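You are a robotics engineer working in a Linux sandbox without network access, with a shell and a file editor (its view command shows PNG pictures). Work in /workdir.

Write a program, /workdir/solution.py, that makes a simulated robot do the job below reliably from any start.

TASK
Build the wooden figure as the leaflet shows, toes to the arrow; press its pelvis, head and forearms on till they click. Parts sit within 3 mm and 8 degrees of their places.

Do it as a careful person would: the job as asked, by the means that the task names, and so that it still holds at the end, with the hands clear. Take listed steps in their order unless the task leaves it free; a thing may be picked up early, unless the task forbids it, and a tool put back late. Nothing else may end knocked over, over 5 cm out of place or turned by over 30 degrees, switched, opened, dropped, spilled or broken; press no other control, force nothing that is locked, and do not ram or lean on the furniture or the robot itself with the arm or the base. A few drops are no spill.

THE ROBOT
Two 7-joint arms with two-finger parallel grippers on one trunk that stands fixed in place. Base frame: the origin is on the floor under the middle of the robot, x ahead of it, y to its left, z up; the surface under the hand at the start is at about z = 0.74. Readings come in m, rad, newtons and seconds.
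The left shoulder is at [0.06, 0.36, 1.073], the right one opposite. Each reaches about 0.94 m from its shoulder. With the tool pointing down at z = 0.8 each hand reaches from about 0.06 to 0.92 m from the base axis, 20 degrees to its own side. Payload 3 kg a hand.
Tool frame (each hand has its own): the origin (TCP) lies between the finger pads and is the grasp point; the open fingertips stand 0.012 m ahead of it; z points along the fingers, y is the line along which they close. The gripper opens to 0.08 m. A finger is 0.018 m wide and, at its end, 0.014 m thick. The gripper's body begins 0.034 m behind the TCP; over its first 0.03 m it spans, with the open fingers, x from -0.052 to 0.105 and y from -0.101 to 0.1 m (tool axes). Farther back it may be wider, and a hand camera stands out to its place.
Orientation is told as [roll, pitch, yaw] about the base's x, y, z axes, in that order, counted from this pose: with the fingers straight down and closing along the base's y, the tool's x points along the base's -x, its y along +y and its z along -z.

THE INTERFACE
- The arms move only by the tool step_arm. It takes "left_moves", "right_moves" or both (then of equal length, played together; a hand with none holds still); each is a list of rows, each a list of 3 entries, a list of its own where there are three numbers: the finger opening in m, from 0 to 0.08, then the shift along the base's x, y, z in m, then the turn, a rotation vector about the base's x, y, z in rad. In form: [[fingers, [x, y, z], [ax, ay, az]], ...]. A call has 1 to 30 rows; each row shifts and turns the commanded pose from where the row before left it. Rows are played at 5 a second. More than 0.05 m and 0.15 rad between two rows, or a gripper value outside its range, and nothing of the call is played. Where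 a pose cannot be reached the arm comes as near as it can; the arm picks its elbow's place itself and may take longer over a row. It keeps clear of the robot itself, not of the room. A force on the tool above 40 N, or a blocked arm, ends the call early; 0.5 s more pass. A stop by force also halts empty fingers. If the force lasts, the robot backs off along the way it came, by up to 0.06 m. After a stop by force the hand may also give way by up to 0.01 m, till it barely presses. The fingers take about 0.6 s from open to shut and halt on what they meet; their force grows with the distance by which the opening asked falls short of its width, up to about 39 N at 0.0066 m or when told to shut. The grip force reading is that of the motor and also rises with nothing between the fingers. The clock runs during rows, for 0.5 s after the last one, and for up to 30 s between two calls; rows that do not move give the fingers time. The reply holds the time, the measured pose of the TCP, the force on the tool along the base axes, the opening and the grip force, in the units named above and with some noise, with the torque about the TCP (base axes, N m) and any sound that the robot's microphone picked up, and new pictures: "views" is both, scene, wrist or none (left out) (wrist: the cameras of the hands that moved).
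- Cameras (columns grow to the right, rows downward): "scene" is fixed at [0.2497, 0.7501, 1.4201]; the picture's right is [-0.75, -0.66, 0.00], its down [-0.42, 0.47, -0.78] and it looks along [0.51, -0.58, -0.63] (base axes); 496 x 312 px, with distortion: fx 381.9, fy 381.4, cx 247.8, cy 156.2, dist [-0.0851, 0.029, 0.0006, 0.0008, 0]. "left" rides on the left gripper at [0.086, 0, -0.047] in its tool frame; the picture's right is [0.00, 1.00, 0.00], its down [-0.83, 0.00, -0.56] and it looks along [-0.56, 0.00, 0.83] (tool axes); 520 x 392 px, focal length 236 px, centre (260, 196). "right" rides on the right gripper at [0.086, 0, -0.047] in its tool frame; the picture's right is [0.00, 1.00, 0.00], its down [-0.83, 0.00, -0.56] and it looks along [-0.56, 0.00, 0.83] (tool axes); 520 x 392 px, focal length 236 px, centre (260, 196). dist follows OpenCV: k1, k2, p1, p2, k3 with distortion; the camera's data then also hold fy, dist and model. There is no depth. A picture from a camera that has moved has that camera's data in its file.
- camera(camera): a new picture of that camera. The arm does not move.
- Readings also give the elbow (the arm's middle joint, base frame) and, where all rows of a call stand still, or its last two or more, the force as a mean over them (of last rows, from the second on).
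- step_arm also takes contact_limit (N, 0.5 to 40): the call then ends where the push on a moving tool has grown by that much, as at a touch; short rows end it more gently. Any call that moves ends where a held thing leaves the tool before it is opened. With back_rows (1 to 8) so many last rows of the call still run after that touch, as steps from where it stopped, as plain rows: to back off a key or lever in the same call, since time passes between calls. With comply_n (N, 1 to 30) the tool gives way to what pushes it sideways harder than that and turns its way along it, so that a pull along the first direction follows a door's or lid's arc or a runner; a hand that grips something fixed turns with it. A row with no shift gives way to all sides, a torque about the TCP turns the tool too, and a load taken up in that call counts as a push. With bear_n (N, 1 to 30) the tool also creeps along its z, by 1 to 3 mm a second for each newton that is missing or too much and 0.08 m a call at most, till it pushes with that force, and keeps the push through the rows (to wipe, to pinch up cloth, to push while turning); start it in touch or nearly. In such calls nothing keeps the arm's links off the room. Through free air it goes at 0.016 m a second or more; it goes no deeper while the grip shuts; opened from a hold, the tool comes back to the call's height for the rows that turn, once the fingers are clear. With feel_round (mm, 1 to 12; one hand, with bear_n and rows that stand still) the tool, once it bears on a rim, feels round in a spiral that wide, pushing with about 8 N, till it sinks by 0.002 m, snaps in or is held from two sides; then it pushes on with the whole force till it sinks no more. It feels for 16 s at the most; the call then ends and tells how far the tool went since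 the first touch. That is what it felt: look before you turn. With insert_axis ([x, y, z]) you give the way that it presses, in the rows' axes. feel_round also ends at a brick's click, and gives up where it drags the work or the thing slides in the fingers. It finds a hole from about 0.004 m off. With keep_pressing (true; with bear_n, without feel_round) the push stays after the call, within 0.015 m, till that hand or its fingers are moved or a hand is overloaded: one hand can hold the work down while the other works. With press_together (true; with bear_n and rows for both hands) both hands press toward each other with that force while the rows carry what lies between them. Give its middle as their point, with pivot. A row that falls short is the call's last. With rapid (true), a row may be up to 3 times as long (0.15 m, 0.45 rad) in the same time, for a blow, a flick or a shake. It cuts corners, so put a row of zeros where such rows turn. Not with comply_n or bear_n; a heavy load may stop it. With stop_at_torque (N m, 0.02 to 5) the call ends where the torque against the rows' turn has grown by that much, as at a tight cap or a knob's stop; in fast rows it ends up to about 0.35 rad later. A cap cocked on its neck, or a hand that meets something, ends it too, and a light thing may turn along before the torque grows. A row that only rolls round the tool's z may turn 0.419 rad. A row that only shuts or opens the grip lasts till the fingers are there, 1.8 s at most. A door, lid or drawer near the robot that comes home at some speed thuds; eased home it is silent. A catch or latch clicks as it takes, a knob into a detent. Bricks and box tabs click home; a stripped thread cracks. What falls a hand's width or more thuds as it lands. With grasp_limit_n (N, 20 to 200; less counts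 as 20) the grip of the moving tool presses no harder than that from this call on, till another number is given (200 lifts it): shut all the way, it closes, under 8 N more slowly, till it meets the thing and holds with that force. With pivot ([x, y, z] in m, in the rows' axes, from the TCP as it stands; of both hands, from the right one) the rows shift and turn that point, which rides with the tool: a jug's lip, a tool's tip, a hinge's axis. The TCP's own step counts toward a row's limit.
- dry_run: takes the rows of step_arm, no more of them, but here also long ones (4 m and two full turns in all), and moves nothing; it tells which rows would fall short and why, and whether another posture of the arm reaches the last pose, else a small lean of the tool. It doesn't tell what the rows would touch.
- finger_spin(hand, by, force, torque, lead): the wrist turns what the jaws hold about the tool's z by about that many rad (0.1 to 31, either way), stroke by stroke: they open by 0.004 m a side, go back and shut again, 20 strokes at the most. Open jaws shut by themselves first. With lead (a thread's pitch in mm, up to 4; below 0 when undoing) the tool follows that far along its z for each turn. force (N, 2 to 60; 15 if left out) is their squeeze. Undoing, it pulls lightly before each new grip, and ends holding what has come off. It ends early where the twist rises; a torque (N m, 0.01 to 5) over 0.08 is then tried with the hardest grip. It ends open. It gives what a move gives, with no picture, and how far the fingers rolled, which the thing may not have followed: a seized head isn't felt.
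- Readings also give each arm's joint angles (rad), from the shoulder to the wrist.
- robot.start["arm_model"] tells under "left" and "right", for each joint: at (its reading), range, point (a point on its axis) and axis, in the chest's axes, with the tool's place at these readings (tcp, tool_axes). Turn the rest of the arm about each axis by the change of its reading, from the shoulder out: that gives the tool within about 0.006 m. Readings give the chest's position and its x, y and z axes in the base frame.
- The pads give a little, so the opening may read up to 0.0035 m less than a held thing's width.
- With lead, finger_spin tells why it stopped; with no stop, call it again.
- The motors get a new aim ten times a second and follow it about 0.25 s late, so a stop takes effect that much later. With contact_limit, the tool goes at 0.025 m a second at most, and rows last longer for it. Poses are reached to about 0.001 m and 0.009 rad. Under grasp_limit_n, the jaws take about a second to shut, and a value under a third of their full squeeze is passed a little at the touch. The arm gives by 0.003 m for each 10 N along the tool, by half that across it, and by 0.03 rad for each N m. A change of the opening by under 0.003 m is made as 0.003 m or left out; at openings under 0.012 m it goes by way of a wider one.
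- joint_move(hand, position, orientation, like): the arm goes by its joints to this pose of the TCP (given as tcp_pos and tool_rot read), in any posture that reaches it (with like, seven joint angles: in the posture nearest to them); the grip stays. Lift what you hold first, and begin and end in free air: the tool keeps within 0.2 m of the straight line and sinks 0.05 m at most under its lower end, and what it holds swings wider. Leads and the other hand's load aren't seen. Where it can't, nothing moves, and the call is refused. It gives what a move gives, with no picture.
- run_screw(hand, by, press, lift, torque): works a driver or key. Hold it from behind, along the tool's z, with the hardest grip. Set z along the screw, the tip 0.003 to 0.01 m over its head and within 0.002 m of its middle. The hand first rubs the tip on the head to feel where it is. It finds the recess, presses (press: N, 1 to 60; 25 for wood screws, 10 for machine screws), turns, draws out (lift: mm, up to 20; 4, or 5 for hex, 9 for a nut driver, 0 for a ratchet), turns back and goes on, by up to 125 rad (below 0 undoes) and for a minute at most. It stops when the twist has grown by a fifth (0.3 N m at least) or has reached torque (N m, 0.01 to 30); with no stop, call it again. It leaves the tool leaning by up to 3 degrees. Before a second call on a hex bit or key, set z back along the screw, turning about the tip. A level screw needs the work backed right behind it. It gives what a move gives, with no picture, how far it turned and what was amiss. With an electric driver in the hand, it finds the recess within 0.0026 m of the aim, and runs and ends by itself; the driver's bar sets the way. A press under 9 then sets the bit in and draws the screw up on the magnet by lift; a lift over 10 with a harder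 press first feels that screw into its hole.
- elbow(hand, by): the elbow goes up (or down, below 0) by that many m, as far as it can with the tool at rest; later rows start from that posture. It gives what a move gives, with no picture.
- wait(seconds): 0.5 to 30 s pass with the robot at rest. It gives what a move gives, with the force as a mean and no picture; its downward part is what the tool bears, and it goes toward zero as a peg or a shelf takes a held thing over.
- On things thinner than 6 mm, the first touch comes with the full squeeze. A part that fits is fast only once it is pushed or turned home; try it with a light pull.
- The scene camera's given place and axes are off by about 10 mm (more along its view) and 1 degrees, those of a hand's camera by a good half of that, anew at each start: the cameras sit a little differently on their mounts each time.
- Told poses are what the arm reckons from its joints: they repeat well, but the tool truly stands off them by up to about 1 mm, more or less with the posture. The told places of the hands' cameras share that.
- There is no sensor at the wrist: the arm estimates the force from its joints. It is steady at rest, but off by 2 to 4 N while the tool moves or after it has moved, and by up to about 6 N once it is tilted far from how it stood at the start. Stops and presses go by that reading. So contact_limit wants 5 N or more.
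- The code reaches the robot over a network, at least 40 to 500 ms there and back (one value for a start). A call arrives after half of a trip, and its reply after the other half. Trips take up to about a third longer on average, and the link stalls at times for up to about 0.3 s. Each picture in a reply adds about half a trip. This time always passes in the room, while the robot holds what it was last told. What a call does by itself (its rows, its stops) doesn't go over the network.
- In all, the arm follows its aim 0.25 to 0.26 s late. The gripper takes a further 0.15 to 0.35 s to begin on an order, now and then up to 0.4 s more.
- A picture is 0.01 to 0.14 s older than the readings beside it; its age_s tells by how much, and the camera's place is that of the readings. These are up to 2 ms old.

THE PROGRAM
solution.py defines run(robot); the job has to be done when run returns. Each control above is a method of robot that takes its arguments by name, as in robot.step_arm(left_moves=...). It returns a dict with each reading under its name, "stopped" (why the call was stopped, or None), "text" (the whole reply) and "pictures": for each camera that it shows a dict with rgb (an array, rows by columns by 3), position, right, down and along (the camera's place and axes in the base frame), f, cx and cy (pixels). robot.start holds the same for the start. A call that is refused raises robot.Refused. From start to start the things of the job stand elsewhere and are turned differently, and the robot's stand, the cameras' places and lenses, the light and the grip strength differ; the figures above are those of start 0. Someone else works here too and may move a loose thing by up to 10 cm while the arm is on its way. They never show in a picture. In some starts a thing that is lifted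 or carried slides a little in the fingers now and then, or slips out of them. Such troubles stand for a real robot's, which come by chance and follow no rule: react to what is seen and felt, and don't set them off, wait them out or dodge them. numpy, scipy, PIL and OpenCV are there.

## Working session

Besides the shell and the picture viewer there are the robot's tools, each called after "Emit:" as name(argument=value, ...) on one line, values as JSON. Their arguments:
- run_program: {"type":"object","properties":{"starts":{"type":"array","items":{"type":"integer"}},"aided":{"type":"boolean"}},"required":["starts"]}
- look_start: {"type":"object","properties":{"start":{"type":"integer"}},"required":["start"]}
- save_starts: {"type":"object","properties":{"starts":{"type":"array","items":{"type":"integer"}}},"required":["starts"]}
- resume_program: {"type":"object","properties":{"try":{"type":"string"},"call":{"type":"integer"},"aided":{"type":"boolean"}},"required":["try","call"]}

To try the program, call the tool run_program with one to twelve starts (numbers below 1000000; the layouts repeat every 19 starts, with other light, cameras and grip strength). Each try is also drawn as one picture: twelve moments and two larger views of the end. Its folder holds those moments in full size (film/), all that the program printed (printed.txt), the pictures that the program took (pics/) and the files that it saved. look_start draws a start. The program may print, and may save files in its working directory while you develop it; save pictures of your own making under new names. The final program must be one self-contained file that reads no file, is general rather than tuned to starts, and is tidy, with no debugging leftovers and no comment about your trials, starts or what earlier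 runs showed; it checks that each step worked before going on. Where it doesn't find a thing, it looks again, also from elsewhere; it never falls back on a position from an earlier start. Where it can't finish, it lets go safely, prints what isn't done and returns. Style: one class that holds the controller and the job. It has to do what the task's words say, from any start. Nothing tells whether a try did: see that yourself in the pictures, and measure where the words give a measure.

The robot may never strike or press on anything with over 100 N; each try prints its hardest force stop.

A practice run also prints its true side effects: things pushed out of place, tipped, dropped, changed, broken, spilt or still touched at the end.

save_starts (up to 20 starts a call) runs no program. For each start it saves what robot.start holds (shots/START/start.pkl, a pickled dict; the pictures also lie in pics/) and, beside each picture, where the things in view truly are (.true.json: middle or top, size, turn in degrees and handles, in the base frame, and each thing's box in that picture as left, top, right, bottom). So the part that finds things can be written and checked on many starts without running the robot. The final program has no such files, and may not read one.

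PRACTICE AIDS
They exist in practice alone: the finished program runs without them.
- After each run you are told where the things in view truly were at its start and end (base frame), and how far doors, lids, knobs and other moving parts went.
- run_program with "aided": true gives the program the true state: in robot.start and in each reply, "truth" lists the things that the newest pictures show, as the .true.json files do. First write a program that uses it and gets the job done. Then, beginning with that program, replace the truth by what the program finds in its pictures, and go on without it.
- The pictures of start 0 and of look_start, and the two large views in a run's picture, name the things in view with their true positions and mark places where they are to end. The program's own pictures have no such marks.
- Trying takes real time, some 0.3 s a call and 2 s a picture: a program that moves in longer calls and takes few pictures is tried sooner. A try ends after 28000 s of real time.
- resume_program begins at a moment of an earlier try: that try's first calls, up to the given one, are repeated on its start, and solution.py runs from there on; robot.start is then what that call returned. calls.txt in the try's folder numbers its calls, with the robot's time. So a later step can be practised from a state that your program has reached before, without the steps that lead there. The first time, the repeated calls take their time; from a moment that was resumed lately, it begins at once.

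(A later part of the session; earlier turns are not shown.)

```bash
cd /workdir; ls; ls dev; cat solution.py | head -20
```

```text
dev
geo.py
lab
pics
runs
scenes
shots
solution.py
start0
v
__pycache__
bak9
build.py
c2.py
cal.py
cal0.pkl
cal5.pkl
cal6.pkl
ch.py
col.py
collect.py
data.py
diag.py
ends.py
ev.py
exp.py
fa.py
find.py
fs.py
gains.py
gs.py
gs3.py
gs4.py
harness.py
jm.py
jm2.py
job.py
jt.py
kin.py
label.py
label2.py
label3.py
label4.py
m1.py
m2.py
m3.py
m4.py
map.py
motion.py
net.pkl
net.py
net0.pkl
net1.pkl
net2.pkl
net3.pkl
net4.pkl
net5.pkl
o.sh
offall.sh
offline.py
pack.py
ps.py
pv.py
rc.py
refine.py
rnd.py
s.sh
sh2.py
shapefit.py
shapes.py
show.py
sight.py
st.py
stub.txt
sub.py
t1.py
t10.py
t2.py
t3.py
t4.py
t5.py
t6.py
t7.py
t8.py
t9.py
train.py
vision.py
vm.py
vw.py
weights.py
x.py
x2.py
x3.py
import sys; sys.path.insert(0,'/workdir/dev')
from harness import run
```

```bash
cd /workdir/dev; wc -l *.py; grep -n "def " job.py
```

```text
    42 build.py
     9 c2.py
    71 cal.py
    23 ch.py
    19 col.py
    46 collect.py
    51 data.py
    26 diag.py
     8 ends.py
    10 ev.py
    15 exp.py
    17 fa.py
   226 find.py
    26 fs.py
    11 gains.py
    26 gs.py
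    28 gs3.py
    24 gs4.py
   111 harness.py
    19 jm.py
    36 jm2.py
   736 job.py
    11 jt.py
    91 kin.py
    77 label.py
    29 label2.py
    91 label3.py
     9 label4.py
    22 m1.py
    29 m2.py
     7 m3.py
    13 m4.py
    16 map.py
   298 motion.py
    39 net.py
    71 offline.py
     8 pack.py
    18 ps.py
    16 pv.py
    23 rc.py
    43 refine.py
    25 rnd.py
     7 sh2.py
    89 shapefit.py
   142 shapes.py
    13 show.py
   264 sight.py
    20 st.py
     4 sub.py
    13 t1.py
    18 t10.py
    17 t2.py
     6 t3.py
     9 t4.py
    32 t5.py
    16 t6.py
    21 t7.py
    25 t8.py
     8 t9.py
   108 train.py
   262 vision.py
    11 vm.py
    29 vw.py
   253 weights.py
    20 x.py
     5 x2.py
    16 x3.py
  3924 total
36:def figure_seats():
40:    def add(kind, hand, carrier, at, pin):
59:def home_of(seat):
63:def goals_of(seat):
71:def facing(place):
76:def behind(places, site, spread):
81:def table_goal(T, cost, fall=0.0):
86:def stands(hover, tip, kind, grip):
91:    def droop(points):
103:    def __init__(self, robot):
112:    def viewpoints(self, hand, T, opening, points, load=None):
123:    def grasps(self, part, points, skew=0.0, aside=0.0):
150:    def fitted(self, T, point, width, points, wider):
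167:    def placing(self, hand, kind, grip, width, goals, points, tree):
193:    def reachable(self, hand, grasps, points, tree):
204:    def plan(self, part, goals, ignored=(), makeshift=(0, 0)):
223:    def lies_free(self, kind, T, tree):
229:    def base_places(self, width, room=0.0):
235:    def base_spots(self):
243:    def free_spots(self, part, *shunned):
275:    def views_from(self, hand, way):
280:    def grip(self, plan):
306:    def pick(self, plan):
317:    def way_to(self, hand, goals):
324:    def let_go(self, hand):
333:    def put_down(self, hand, goals):
353:    def set_aside(self, part, *shunned, limit=np.inf, makeshift=(0, 0)):
362:    def clear_round(self, part, works):
375:    def uncover(self, part, goals):
378:    def remove(self, part):
383:    def ease(self, part):
391:    def fetch(self, seat):
407:    def empty_hands(self):
425:    def lower(self, hand):
433:    def persist(self, step, *arguments, tries=8):
450:    def crowds(self, part, sites, room=None):
456:    def shut_off(self, part):
466:    def move_base(self, place):
479:    def make_way(self, part):
481:        def cost(base_pose):
495:    def set_base(self):
516:    def tool_over(self, hand, seat, height, aside=(0, 0, 0)):
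520:    def over_seat(self, hand, seat):
524:    def sink(self, hand, seat, height, step):
529:    def wriggle(self, hand, seat):
536:    def thread(self, hand, seat):
562:    def press(self, hand, seat, clicks):
573:    def assume(self, seat, part):
578:    def confirm(self, seat, *views, least=0.55):
590:    def mount(self, seat, *views):
612:    def fasten(self):
624:    def swing_chest(self, angle):
636:    def inspect(self):
647:    def straighten(self):
659:    def foot_angle(self, seat):
666:    def stroke(self, seat, start, end, ignored=()):
683:    def nudge(self, seat, start, end):
699:    def square(self, seat):
712:    def steps(self):
723:    def build(self):
```

```bash
cd /workdir/dev; sed -n 1,450p job.py
```

```text
from sight import *

HOVER = 0.025
LIFT = 0.045
ROUND = ("shin", "knee", "thigh", "waist", "neck", "head", "upper arm")
CLICKING = ("pelvis", "head", "forearm")
# Where each part is gripped: the point and the width in mm, the line of closing (None: any across the part), a cost.
GRIPS = {
    "base": [((0, 0, 156), 32, X, 0), ((0, 0, 166), 32, X, 1), ((0, 0, 177), 32, X, 4),
             ((14, 0, 166), 4, Y, 3), ((-14, 0, 166), 4, Y, 3)],
    "foot": [((0, 0, 8), 18, X, 0), ((0, -12.5, 5), 45, Y, 2), ((0, 0, 7.5), 15, Z, 2), ((0, -12.4, 7.4), 47, unit(Y + 0.32 * Z), 3)],
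    "shin": [((0, 0, 43), 20, None, 0), ((0, 0, 30), 19, None, 1), ((0, 0, 29), 58, Z, 3), ((0, 0, 12), 16.5, None, 4)],
    "knee": [((0, 0, 7), 18, None, 0), ((0, 0, 7), 14, Z, 3)],
    "thigh": [((0, 0, 44), 24, None, 0), ((0, 0, 32), 23, None, 1), ((0, 0, 29), 58, Z, 3), ((0, 0, 12), 20, None, 4)],
    "pelvis": [((0, 0, 15), 52, X, 0), ((0, 0, 15), 29, Y, 1), ((10, 0, 16), 32, Z, 3), ((-10, 0, 16), 32, Z, 3),
               *[((0, 0, z), 6, line, 4) for z in (55, 112) for line in (X, Y)]],
    "waist": [((0, 0, 8.5), 26, None, 0), ((0, 0, 8.5), 17, Z, 3)],
    "chest": [((0, 0, 41), 32, Y, 0), ((0, 0, 30), 32, Y, 1), ((0, 0, 16), 49, X, 1), ((0, 0, 25), 50, Z, 3),
              *[((side * x, 0, z), width, Y, 3) for side in (1, -1) for x, z, width in ((14, 44, 31), (31, 42, 19), (45, 54, 4.6))]],
    "neck": [((0, 0, 6), 17, None, 0), ((0, 0, 6), 12, Z, 3), ((0, 0, 3), 17, None, 4), ((0, 0, 9), 17, None, 4)],
    "head": [((0, 0, 22), 29, None, 0), ((0, 0, 20.5), 41, Z, 3)],
    "upper arm": [((0, 0, 31), 17, None, 0), ((0, 0, 20), 18, None, 0.2), ((0, 0, 30.5), 61, Z, 3),
                  ((0, 0, 8), 18, None, 4), ((0, 0, 45), 14.5, None, 4)],
    "forearm": [((0, 0, 55), 8.5, Y, 0), ((0, 0, 28), 12.5, None, 1.5), ((0, 0, 10), 15.5, None, 4), ((0, 0, 40), 11, None, 4),
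                ((0, 0, 55), 17, X, 4), ((0, 0, 35), 70.5, Z, 6)],
}
# Grasps for want of better ones: by how much the closing fingers turn the part, and how far off its middle they take it.
MAKESHIFTS = [(0, 0.005), (0, -0.005), (0.35, 0), (-0.35, 0), (0.7, 0), (-0.7, 0)]
# The ways of their own that may point up when parts are put down, with costs; the others stand or lie on any side.
# A foot may be let go aslant, so that it tips onto its sole or its side.
RESTS = {"pelvis": [((0, 1, -0.11), 0), ((0, -1, -0.11), 0)],
         "foot": [(Z, 0), *[((side * x, y, z), cost) for side in (1, -1)
                            for x, y, z, cost in ((0.47, 0, 0.88, 1), (1, 0, 0, 4), (0.92, 0.12, -0.37, 3))]]}


def figure_seats():
    """The parts' places in the leaflet's order: each on a pin of its carrier, with its pose there and the pin's length."""
    seats = {"base": SimpleNamespace(name="base", kind="base", on_base=np.eye(4), part=None)}

    def add(kind, hand, carrier, at, pin):
        name, side = f"{hand} {kind}".strip(), -HANDS.get(hand, 0)
        spins = np.radians(np.arange(0, 360, 30) if kind in ROUND else side * np.array([35, 50, 65]) if kind == "foot" else [0, 180])
        at, carrier = pose(at[:3, 3] / 1000, at[:3, :3]), seats[carrier]
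        seats[name] = SimpleNamespace(name=name, kind=kind, side=side, carrier=carrier, at=at, on_base=carrier.on_base @ at,
                                      pin=pin / 1000, spins=spins, spin=0.0, part=None, threaded=False)

    for (kind, z), hand in itertools.product((("foot", 22), ("shin", 37), ("knee", 95), ("thigh", 109)), HANDS):
        add(kind, hand, "base", pose([-14 * HANDS[hand], 0, z]), 184 - z)
    add("pelvis", "", "base", pose([0, 0, 168]), 16)
    for kind, z in (("waist", 32), ("chest", 48.8), ("neck", 100), ("head", 112.5)):
        add(kind, "", "pelvis", pose([0, 0, z]), 127 - z)
    for hand in HANDS:
        add("upper arm", hand, "chest", shoulder(-HANDS[hand]) @ pose([0, 0, 9]), 18.5)
    for hand in HANDS:
        add("forearm", hand, hand + " upper arm", pose([0, 0, 50.8]), 10.2)
    return seats


def home_of(seat):
    return seat.carrier.part.T @ seat.at


def goals_of(seat):
    """The poses in which a part may end on a seat, each with the heights over it at which it may be let go."""
    depths = [seat.pin] if seat.kind in CLICKING else [seat.pin - 0.001, seat.pin - 0.004, 0.07, 0.055, 0.04, 0.03, 0.02]
    heights = [seat.pin - depth for depth in depths if depth <= min(seat.pin, 0.08)]
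    return [SimpleNamespace(T=home_of(seat) @ turn(Z, spin), axis=home_of(seat)[:3, 2], spin=spin, hover=seat.pin + HOVER,
                            heights=heights, cost=0.0, tip=apply(home_of(seat), seat.pin * Z)) for spin in seat.spins]


def facing(place):
    """The base's pose at a place, with its arrow toward the robot."""
    return pose(place) @ turn(Z, -np.pi / 2)


def behind(places, site, spread):
    """Whether places lie behind a site, as the robot sees it, and no farther than spread to its side."""
    return (places[..., 0] > site[0] - 0.05) & (abs(places[..., 1] - site[1]) < spread)


def table_goal(T, cost, fall=0.0):
    """A pose on the table in which a part may end; it may be let go up to fall above it."""
    return SimpleNamespace(T=T, axis=Z, hover=0.035, heights=list(np.arange(0, fall + 0.001, 0.003)), cost=cost, tip=None)


def stands(hover, tip, kind, grip):
    """Tool poses behind which the camera can watch a pin's tip, with the poses halfway there and their costs.

    Where the fingers or their load would hide the tip, the tool is tipped and drawn back till the camera looks over them.
    """
    def droop(points):
        return np.arctan2(MOUNT[0, 3] - points[..., 0], points[..., 2] - MOUNT[2, 3])

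    skyline = min(droop(apply(grip, SHAPES[kind].pieces[0].corners)).min(), droop(np.array([0.01, 0, 0.013])))
    for pitch, back in ((0, 0), (0, 0.03), (0.3, 0.03), (0.6, 0.04), (0.9, 0.05)):
        stand = backed(hover @ turn(Y, -pitch), back)
        if droop(apply(inv(backed(stand, 0.06)), tip)) < skyline - 0.1:
            break
    return [(stand, backed(hover @ turn(Y, -pitch / 2), back / 2), pitch)] + [(hover, hover, 2.5)] * bool(back)


class Job(Sight):
    def __init__(self, robot):
        super().__init__(robot)
        self.seats = figure_seats()
        self.seats["base"].part = self.base
        self.site = self.base_home = None
        self.in_doubt, self.searches = False, 0

    # ---- planning ----

    def viewpoints(self, hand, T, opening, points, load=None):
        """Two tool poses behind T, some way apart, from which to look at what lies before it; or None."""
        poses = np.array([T @ pose([0, aside, -0.06]) for aside in (0, 0.04, -0.04, 0.06, -0.06)])
        free = self.gripper_room(poses, opening, points) > 0.005
        if load:
            tree, skin = load
            free &= [tree.query(apply(T, skin), distance_upper_bound=0.02)[0].min() > 0.008 for T in poses]
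        stretch = np.linalg.norm(poses[:, :3, 3] - 0.21 * T[:3, 2] - self.arms[hand]["points"][1], axis=1)
        pairs = [[a, b] for a, b in ((1, 2), (3, 0), (4, 0)) if free[[0, a, b]].all()]
        return list(poses[min(pairs, key=lambda pair: max(*stretch[pair], 0.73))]) if pairs else None

    def grasps(self, part, points, skew=0.0, aside=0.0):
        """The ways in which the gripper fits round a part where it stands; far ones may be taken with the very fingertips."""
        points, grasps = np.vstack([points, apply(part.T, SHAPES[part.kind].skin)]), []
        outward = min((middle_of(part) - arm["points"][1] for arm in self.arms.values()), key=np.linalg.norm)
        for point, width, line, cost in GRIPS[part.kind]:
            point, width = apply(part.T, np.array(point) / 1000), width / 1000
            gripped = pose(point) @ turn(Z, skew) @ pose(-point) @ part.T
            if line is not None:
                lines = [gripped[:3, :3] @ line * side for side in (1, -1)]
            elif abs(gripped[2, 2]) > 0.95:
                lines = [unit(np.cross(gripped[:3, 2], apply(turn(Z, k * np.pi / 6 + skew), outward * [1, 1, 0]))) for k in range(12)]
            else:
                lines = [unit(np.cross(gripped[:3, 2], Z)) * side for side in (1, -1)]
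            lines = [unit(line * [1, 1, 0.3]) if abs(line[2]) < 0.15 and not part.mounted else line for line in lines if abs(line[2]) < 0.45]
            tilts = [15, 27, 38, 49, 62] + [75, 90] * (part.mounted and part is not self.base)
            for line, tilt in itertools.product(lines, np.radians([0] + tilts + [-tilt for tilt in tilts])):
                T = frame(point, line[2] * line - Z, np.cross(Z, line)) @ turn(Y, tilt)
                for shy in (0, 0.008):
                    grasp = self.fitted(T @ pose([aside, 0, -shy]), point, width, points, 0.035 * abs(skew))
                    if grasp:
                        lean = np.arccos(np.clip(-T[:3, 2] @ part.T[:3, 2], -1, 1)) if part.mounted else abs(tilt)
                        grasp.grip, grasp.cost = inv(grasp.tool) @ gripped, grasp.cost + cost + lean + 50 * shy
                        grasps.append(grasp)
                        if np.linalg.norm(outward) < 0.89 or T[:3, 2] @ unit(outward) < 0.5:
                            break
        return grasps

    def fitted(self, T, point, width, points, wider):
        """A grasp at tool pose T, raised till the fingertips are off the table, if the pads still meet the point and there is room."""
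        for spare in (0.016, 0.008):
            opening = min(width + spare + wider, OPEN)
            tips = apply(T, np.vstack([block(*box.T) for box in gripper_boxes(opening)[:4]]))
            tool = shifted(T, max((self.level(tips) + 0.0012 - tips[:, 2]).max(), 0) * Z)
            x = apply(inv(tool), point)[0]
            if abs(x) > 0.0065:
                tool = shifted(tool, (x - np.sign(x) * 0.0065) * tool[:3, 0] * [1, 1, 0] / (1.001 - tool[2, 0] ** 2))
            x, _, z = apply(inv(tool), point)
            if z < 0.0102:
                room = self.gripper_room([backed(tool, by) for by in (0, 0.02, 0.045)], opening, points).min()
                if room > 0.002:
                    return SimpleNamespace(tool=tool, width=width, opening=opening,
                                           cost=30 * np.hypot(x, z) + 60 * (0.016 - spare) + 100 * max(0.006 - room, 0))
        return None

    def placing(self, hand, kind, grip, width, goals, points, tree):
        """The best way for a hand with this grip on a part to bring it to one of the goals, or None."""
        ways, chains, load = [], [], (tree, apply(grip, SHAPES[kind].skin[::5]))
        for goal in goals:
            final = goal.T @ inv(grip)
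            hover = shifted(final, goal.hover * goal.axis)
            if final[2, 2] > 0.45 or self.gripper_room([hover], width + 0.008, points)[0] < 0.006:
                continue
            for height in goal.heights:
                end = shifted(final, height * goal.axis)
                room = self.gripper_room([end, shifted(end, 0.012 * goal.axis), backed(end, 0.03), backed(end, 0.06)], width + 0.008, points).min()
                if room > 0.002:
                    break
            else:
                continue
            for stand, halfway, cost in [(hover, hover, 0.0)] if goal.tip is None else stands(hover, goal.tip, kind, grip):
                viewpoints = [hover] if goal.tip is None else self.viewpoints(hand, stand, width, points, load)
                if viewpoints:
                    cost += goal.cost + 0.3 * goal.heights.index(height) + 100 * max(0.007 - room, 0)
                    ways.append(SimpleNamespace(goal=goal, height=height, hover=hover, viewpoints=viewpoints, cost=cost))
                    chains.append(viewpoints + [halfway, hover, end, backed(end, 0.06)])
        if ways:
            for way, posture, cost in zip(ways, *self.reach(hand, chains, tree)):
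                way.posture, way.cost = posture, way.cost + cost
        return min((way for way in ways if np.isfinite(way.cost)), key=lambda way: way.cost, default=None)

    def reachable(self, hand, grasps, points, tree):
        """Those grasps that a hand can look at, take and go on with, the best first, with viewpoints and posture."""
        shoulder = self.arms[hand]["points"][1]
        ways = [SimpleNamespace(grasp=grasp, hand=hand, viewpoints=self.viewpoints(hand, grasp.tool, OPEN, points))
                for grasp in grasps if np.linalg.norm(backed(grasp.tool, 0.21)[:3, 3] - shoulder) < 0.81]
        ways = [way for way in ways if way.viewpoints]
        if ways:
            for way, posture, cost in zip(ways, *self.reach(hand, [w.viewpoints + [w.grasp.tool, w.grasp.after] for w in ways], tree)):
                way.posture, way.cost = posture, cost + way.grasp.cost - HANDS[hand] * way.grasp.tool[1, 3]
        return sorted((way for way in ways if np.isfinite(way.cost)), key=lambda way: way.cost)

    def plan(self, part, goals, ignored=(), makeshift=(0, 0)):
        """The best hand and grasp to bring a part to one of the goals (with none: to press it where it is), or None."""
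        points, around = self.obstacles(part, *ignored), self.obstacles(*ignored)
        tree, best, grasps = cKDTree(points), None, self.grasps(part, points, *makeshift)
        for grasp in grasps:
            grasp.after = shifted(grasp.tool, -0.008 * part.T[:3, 2] if goals is None else LIFT * Z)
        grasps = [grasp for grasp in grasps if self.gripper_room([grasp.after], grasp.width, points)[0] > 0.001]
        onward = {}
        for way in sorted((way for hand in HANDS for way in self.reachable(hand, grasps, around, tree)), key=lambda way: way.cost):
            if best and way.cost + 0.2 >= best.cost:
                break
            key = (way.hand, *np.round(way.grasp.grip[:3, 2 * (part.kind in ROUND):] * 300).ravel())
            if key not in onward:
                onward[key] = SimpleNamespace(cost=0.0) if goals is None else self.placing(
                    way.hand, part.kind, way.grasp.grip, way.grasp.width, goals, points, tree)
            if onward[key] and (not best or way.cost + onward[key].cost < best.cost):
                best, way.part, way.makeshift, way.cost = way, part, makeshift, way.cost + onward[key].cost
        return best

    def lies_free(self, kind, T, tree):
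        """Whether a part at this pose would rest on one level, well on the table and clear of everything."""
        skin = apply(T, SHAPES[kind].skin[::3])
        return (tree.query(skin)[0].min() > 0.008 and np.ptp(self.level(skin)) == 0
                and skin[:, 0].min() > self.front + 0.015 and self.wall_distance(skin).min() > 0.04)

    def base_places(self, width, room=0.0):
        """Places for the base beside the boards, up to width from the middle line, with so much room round their middle."""
        places = block(np.arange(self.front + 0.08, 0.76, 0.01), np.arange(-width, width, 0.01), [TABLE])
        free = cKDTree(self.obstacles(*self.figure())[:, :2]).query(places[:, :2])[0] >= room
        return places[free & (board_distance(self.boards, places) > 0.073)]

    def base_spots(self):
        """Goals for standing the base where nothing lies: where it stood, or as near to that as may be."""
        T, places = self.base.T, self.base_places(0.5, 0.078)
        distance = np.linalg.norm(places - T[:3, 3], axis=1) + (0 if upright(T) else 9 * (np.linalg.norm(places - T[:3, 3], axis=1) < 0.14))
        goals = [table_goal(frame(places[k], Z, T[:3, 0]) @ turn(Z, yaw), 1 + 10 * distance[k] + abs(yaw))
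                 for k in distance.argsort()[:150:10] for yaw in (0, 0.8, -0.8)]
        return goals + [table_goal(T, 0.0)] * int(upright(T) and not len(self.unseen))

    def free_spots(self, part, *shunned):
        """Goals for putting a part down, as it is held if need be, where there is room and away from the shunned places."""
        if part is self.base:
            return self.base_spots()
        places = block(np.arange(max(self.front + 0.04, 0.4), 0.8, 0.015), np.arange(-0.48, 0.48, 0.015), [TABLE])
        places[:, 2], points = self.level(places), self.obstacles(part)
        size = np.linalg.norm(SHAPES[part.kind].skin - SHAPES[part.kind].middle, axis=1).max() if part.kind in ("pelvis", "chest") else 0.02
        low = np.minimum(cKDTree(points[:, :2]).query(places[:, :2])[0], abs(board_distance(self.boards, places)))
        room = cKDTree(points[points[:, 2] > BOARD + 0.0085][:, :2]).query(places[:, :2])[0]
        cost = abs(places[:, 1]) + 0.7 * abs(places[:, 0] - 0.55) + 4 * np.maximum(0.115 - room, 0) + 5 * np.maximum(size + 0.01 - low, 0)
        taken = cKDTree([self.site, *shunned]).query(places)[0] < 0.16
        cost[(low < 0.02) | (room < 0.04) | taken | behind(places, self.site, 0.17)] = np.inf
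        rests = [(np.array(upward, float), extra) for upward, extra in RESTS.get(part.kind, [(Z, 0), (Y, 2), (-Y, 2)])]
        if all(upward @ part.T[2, :3] < 0.99 for upward, _ in rests):
            rests.append((part.T[2, :3], 9))
        rests = [(upward, extra and extra + 3 * (upward @ part.T[2, :3] > 0.99)) for upward, extra in rests]
        goals, tree = [], cKDTree(points)
        for hand in [hand for hand in HANDS if self.held[hand] is part] or HANDS:
            prices, enough = np.where(HANDS[hand] * places[:, 1] > -0.1, 5 * cost, np.inf), len(goals) + 48
            while np.isfinite(prices.min()) and len(goals) < enough:
                place = places[prices.argmin()]
                poses = [(resting(part.kind, upward, k * np.pi / 4, place), extra) for upward, extra in rests for k in range(8)]
                if self.held[hand] is part:
                    depth = max(apply(part.grip, SHAPES[part.kind].skin)[:, 2].max(), 0.014)
                    poses += [(frame(place + depth * Z, -Z, turn(Z, k * np.pi / 2)[:3, 0]) @ part.grip, 14) for k in range(4)]
                goals += [table_goal(T, prices.min() + extra, 0.012 if part.kind == "foot" else 0.006 * (abs(T[2, 2]) < 0.9))
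                          for T, extra in poses if self.lies_free(part.kind, T, tree)]
                prices[np.linalg.norm(places - place, axis=1) < 0.07] = np.inf
        return goals + [table_goal(part.T, 20, 0.006)] * (part in self.held.values())

    # ---- handling ----

    def views_from(self, hand, way):
        """Two pictures, from the viewpoints of a grasp or a placing."""
        self.travel(hand, way.viewpoints[0], way.posture)
        return [self.look(hand), self.look(hand, way.viewpoints[1])]

    def grip(self, plan):
        """Look at the part closely and grip it as planned."""
        hand, part, grasp = plan.hand, plan.part, plan.grasp
        self.opening[hand] = OPEN
        views = self.views_from(hand, plan)
        if part.mounted:
            self.measure_mounted(part, views)
        else:
            self.recognise(part, views)
        near = [g for g in self.grasps(part, self.obstacles(part), *plan.makeshift)
                if g.width == grasp.width and close(g.tool, grasp.tool, 0.025, 0.25)]
        near = [g for g in near if settle(self.arms[hand], g.tool[None], self.joints(hand)[None], 12, margin=0.08, pull=0.0)[1][0]]
        if not near:
            raise Stuck(f"the {part.kind} lies otherwise than it seemed")
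        grasp = min(near, key=lambda g: np.linalg.norm(g.grip[:3, 3] - grasp.grip[:3, 3]))
        self.opening[hand], self.way_out[hand] = grasp.opening, backed(grasp.tool, 0.06)
        self.slide(hand, backed(grasp.tool, 0.06), backed(grasp.tool, 0.04))
        if self.slide(hand, grasp.tool, step=0.005, contact_limit=10)["stopped"]:
            raise Stuck(f"the fingers met something on their way to the {part.kind}")
        self.fingers(hand, 0.0, 1)
        if not -0.005 < self.width(hand) - grasp.width < 0.003 + 0.03 * abs(plan.makeshift[0]):
            self.fingers(hand, grasp.opening)
            raise Stuck(f"the fingers didn't close on the {part.kind}")
        part.grip = shifted(grasp.grip, (inv(self.tool(hand)) @ grasp.tool)[:3, 3] * [1, 0, 1])
        part.width, part.taken, part.doubts, self.held[hand] = grasp.width, part.grip, 0, part

    def pick(self, plan):
        """Grip a part, lift it off and see how it sits in the fingers."""
        hand = plan.hand
        self.grip(plan)
        self.way_out[hand] = shifted(self.tool(hand), LIFT * Z)
        self.look(hand, self.way_out[hand], step=0.008, settling=True)
        if plan.part.doubts:
            self.look(hand, shifted(self.tool(hand), 0.02 * Z), settling=True)
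        self.way_out[hand] = None
        self.check_grip(hand)

    def way_to(self, hand, goals):
        part, points = self.held[hand], self.obstacles()
        way = self.placing(hand, part.kind, part.grip, part.width, goals, points, cKDTree(points))
        if way is None:
            raise Stuck(f"the {part.kind} can't be brought to its place in this grip")
        return way

    def let_go(self, hand):
        """Open the fingers and draw back; gives a picture from there."""
        part, self.held[hand] = self.held[hand], None
        self.way_out[hand] = backed(self.tool(hand), 0.06)
        self.fingers(hand, part.width + 0.008, 4)
        view = self.look(hand, self.way_out[hand], step=0.01)
        self.way_out[hand] = None
        return view

    def put_down(self, hand, goals):
        """Lower the held part on one of the goals; one whose hold is unclear is left where it first touches."""
        part, way = self.held[hand], self.way_to(hand, goals)
        self.travel(hand, way.hover, way.posture)
        self.look(hand)
        rest = shifted(way.goal.T @ inv(part.grip), way.height * Z)
        self.way_out[hand] = shifted(rest, way.goal.hover * Z)
        if not self.slide(hand, self.way_out[hand], shifted(rest, 0.005 * Z), step=0.005, contact_limit=8)["stopped"]:
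            self.slide(hand, shifted(rest, -0.0005 * Z), step=0.0012, contact_limit=6)
        elif not part.doubts:
            self.suspect(part.kind, way.goal.T)
            raise Stuck(f"something is in the way under the {part.kind}")
        self.look(hand)
        self.carry(part, way.goal.T)
        view = self.let_go(hand)
        T, share, _ = fit(part.kind, part.T, [view], self.bodies(part), *leeway(part.T))
        self.carry(part, T)
        if share < 0.5:
            self.lose(part, "didn't stay where it was put")

    def set_aside(self, part, *shunned, limit=np.inf, makeshift=(0, 0)):
        """Move a part to a free spot, if a hand can do so with a grasp that costs less than the limit."""
        plan = self.plan(part, self.free_spots(part, *shunned), makeshift=makeshift)
        if not plan or plan.grasp.cost > limit:
            return False
        self.pick(plan)
        self.put_down(plan.hand, self.free_spots(part, *shunned))
        return True

    def clear_round(self, part, works):
        """Move away those loose parts near this one without which something works; tells whether any was moved."""
        place = middle_of(part)
        blockers = sorted(self.loose(part), key=lambda p: np.linalg.norm(middle_of(p) - place))[:6]
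        if not works(blockers):
            return False
        if any(works([blocker]) and self.set_aside(blocker, place) for blocker in blockers):
            return True
        for spared in blockers[::-1]:
            fewer = [blocker for blocker in blockers if blocker is not spared]
            blockers = fewer if works(fewer) else blockers
        return any([self.set_aside(blocker, place) for blocker in blockers])

    def uncover(self, part, goals):
        return self.clear_round(part, lambda blockers: self.plan(part, goals, blockers))

    def remove(self, part):
        """Set a part aside, if need be after what keeps the gripper from it, or with a makeshift; tells whether that was possible."""
        return (self.set_aside(part) or self.uncover(part, self.free_spots(part)) and self.set_aside(part)
                or any(self.set_aside(part, makeshift=makeshift) for makeshift in MAKESHIFTS))

    def ease(self, part):
        """Make a part easier to take: move it, its neighbours or, as long as that can be lifted, the base."""
        if self.set_aside(part) or self.uncover(part, self.free_spots(part)):
            return True
        if not self.seats["pelvis"].part:
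            self.make_way(part)
        return self.remove(part)

    def fetch(self, seat):
        """Take a part into a hand in such a way that it can go on the seat; gives the hand."""
        for _ in range(4):
            if not self.seats["pelvis"].part and not close(self.base.T, self.base_home, 0.02, 0.3):
                self.set_base()
            parts = [part for part in self.loose() if part.kind == seat.kind]
            plans = [plan for plan in (self.plan(part, goals_of(seat)) for part in parts) if plan]
            if plans:
                plan = min(plans, key=lambda plan: plan.cost)
                self.pick(plan)
                return plan.hand
            if not any(self.ease(part) for part in parts):
                break
        self.suspect(seat.kind, home_of(seat))
        raise Stuck(f"no {seat.kind} can be taken")

    def empty_hands(self):
        """Draw the hands out of tight places and put down what they hold."""
        for hand, part in self.held.items():
            if part:
                self.fingers(hand, 0.0, 1)
                gone = not self.holds(hand)
                if gone or part.mounted and part is not self.base:
                    self.held[hand] = None
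                    self.fingers(hand, part.width + 0.008, 4)
                if gone:
                    part.T, self.in_doubt = part.T if part.mounted else None, True
            if self.way_out[hand] is not None:
                self.slide(hand, self.way_out[hand], step=0.005, contact_limit=20)
                self.way_out[hand] = None
        for hand, part in self.held.items():
            if part:
                self.put_down(hand, self.free_spots(part))

    def lower(self, hand):
        """Get rid of a part that can't be brought anywhere: straight down till it touches, open, and up again."""
        high = self.tool(hand)
        self.slide(hand, shifted(high, (TABLE + 0.012 - high[2, 3]) * Z), contact_limit=8)
        self.fingers(hand, self.held[hand].width + 0.012, 4)
        self.held[hand] = None
        self.slide(hand, high, contact_limit=15)

    def persist(self, step, *arguments, tries=8):
        """Do a step; after a mishap empty the hands, find what is astray and try another way. Gives what is amiss, if anything."""
        self.shunned = []
        for _ in range(tries):
            try:
                self.empty_hands()
                if self.in_doubt:
                    self.search()
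                return step(*arguments)
            except (Stuck, self.robot.Refused, ValueError, cv2.error) as mishap:
                amiss = str(mishap)
                print(f"Mishap: {amiss}.")
                self.shunned += [self.last_goal] if self.last_goal else []
        return amiss

    # ---- the figure ----

    def crowds(self, part, sites, room=None):
```

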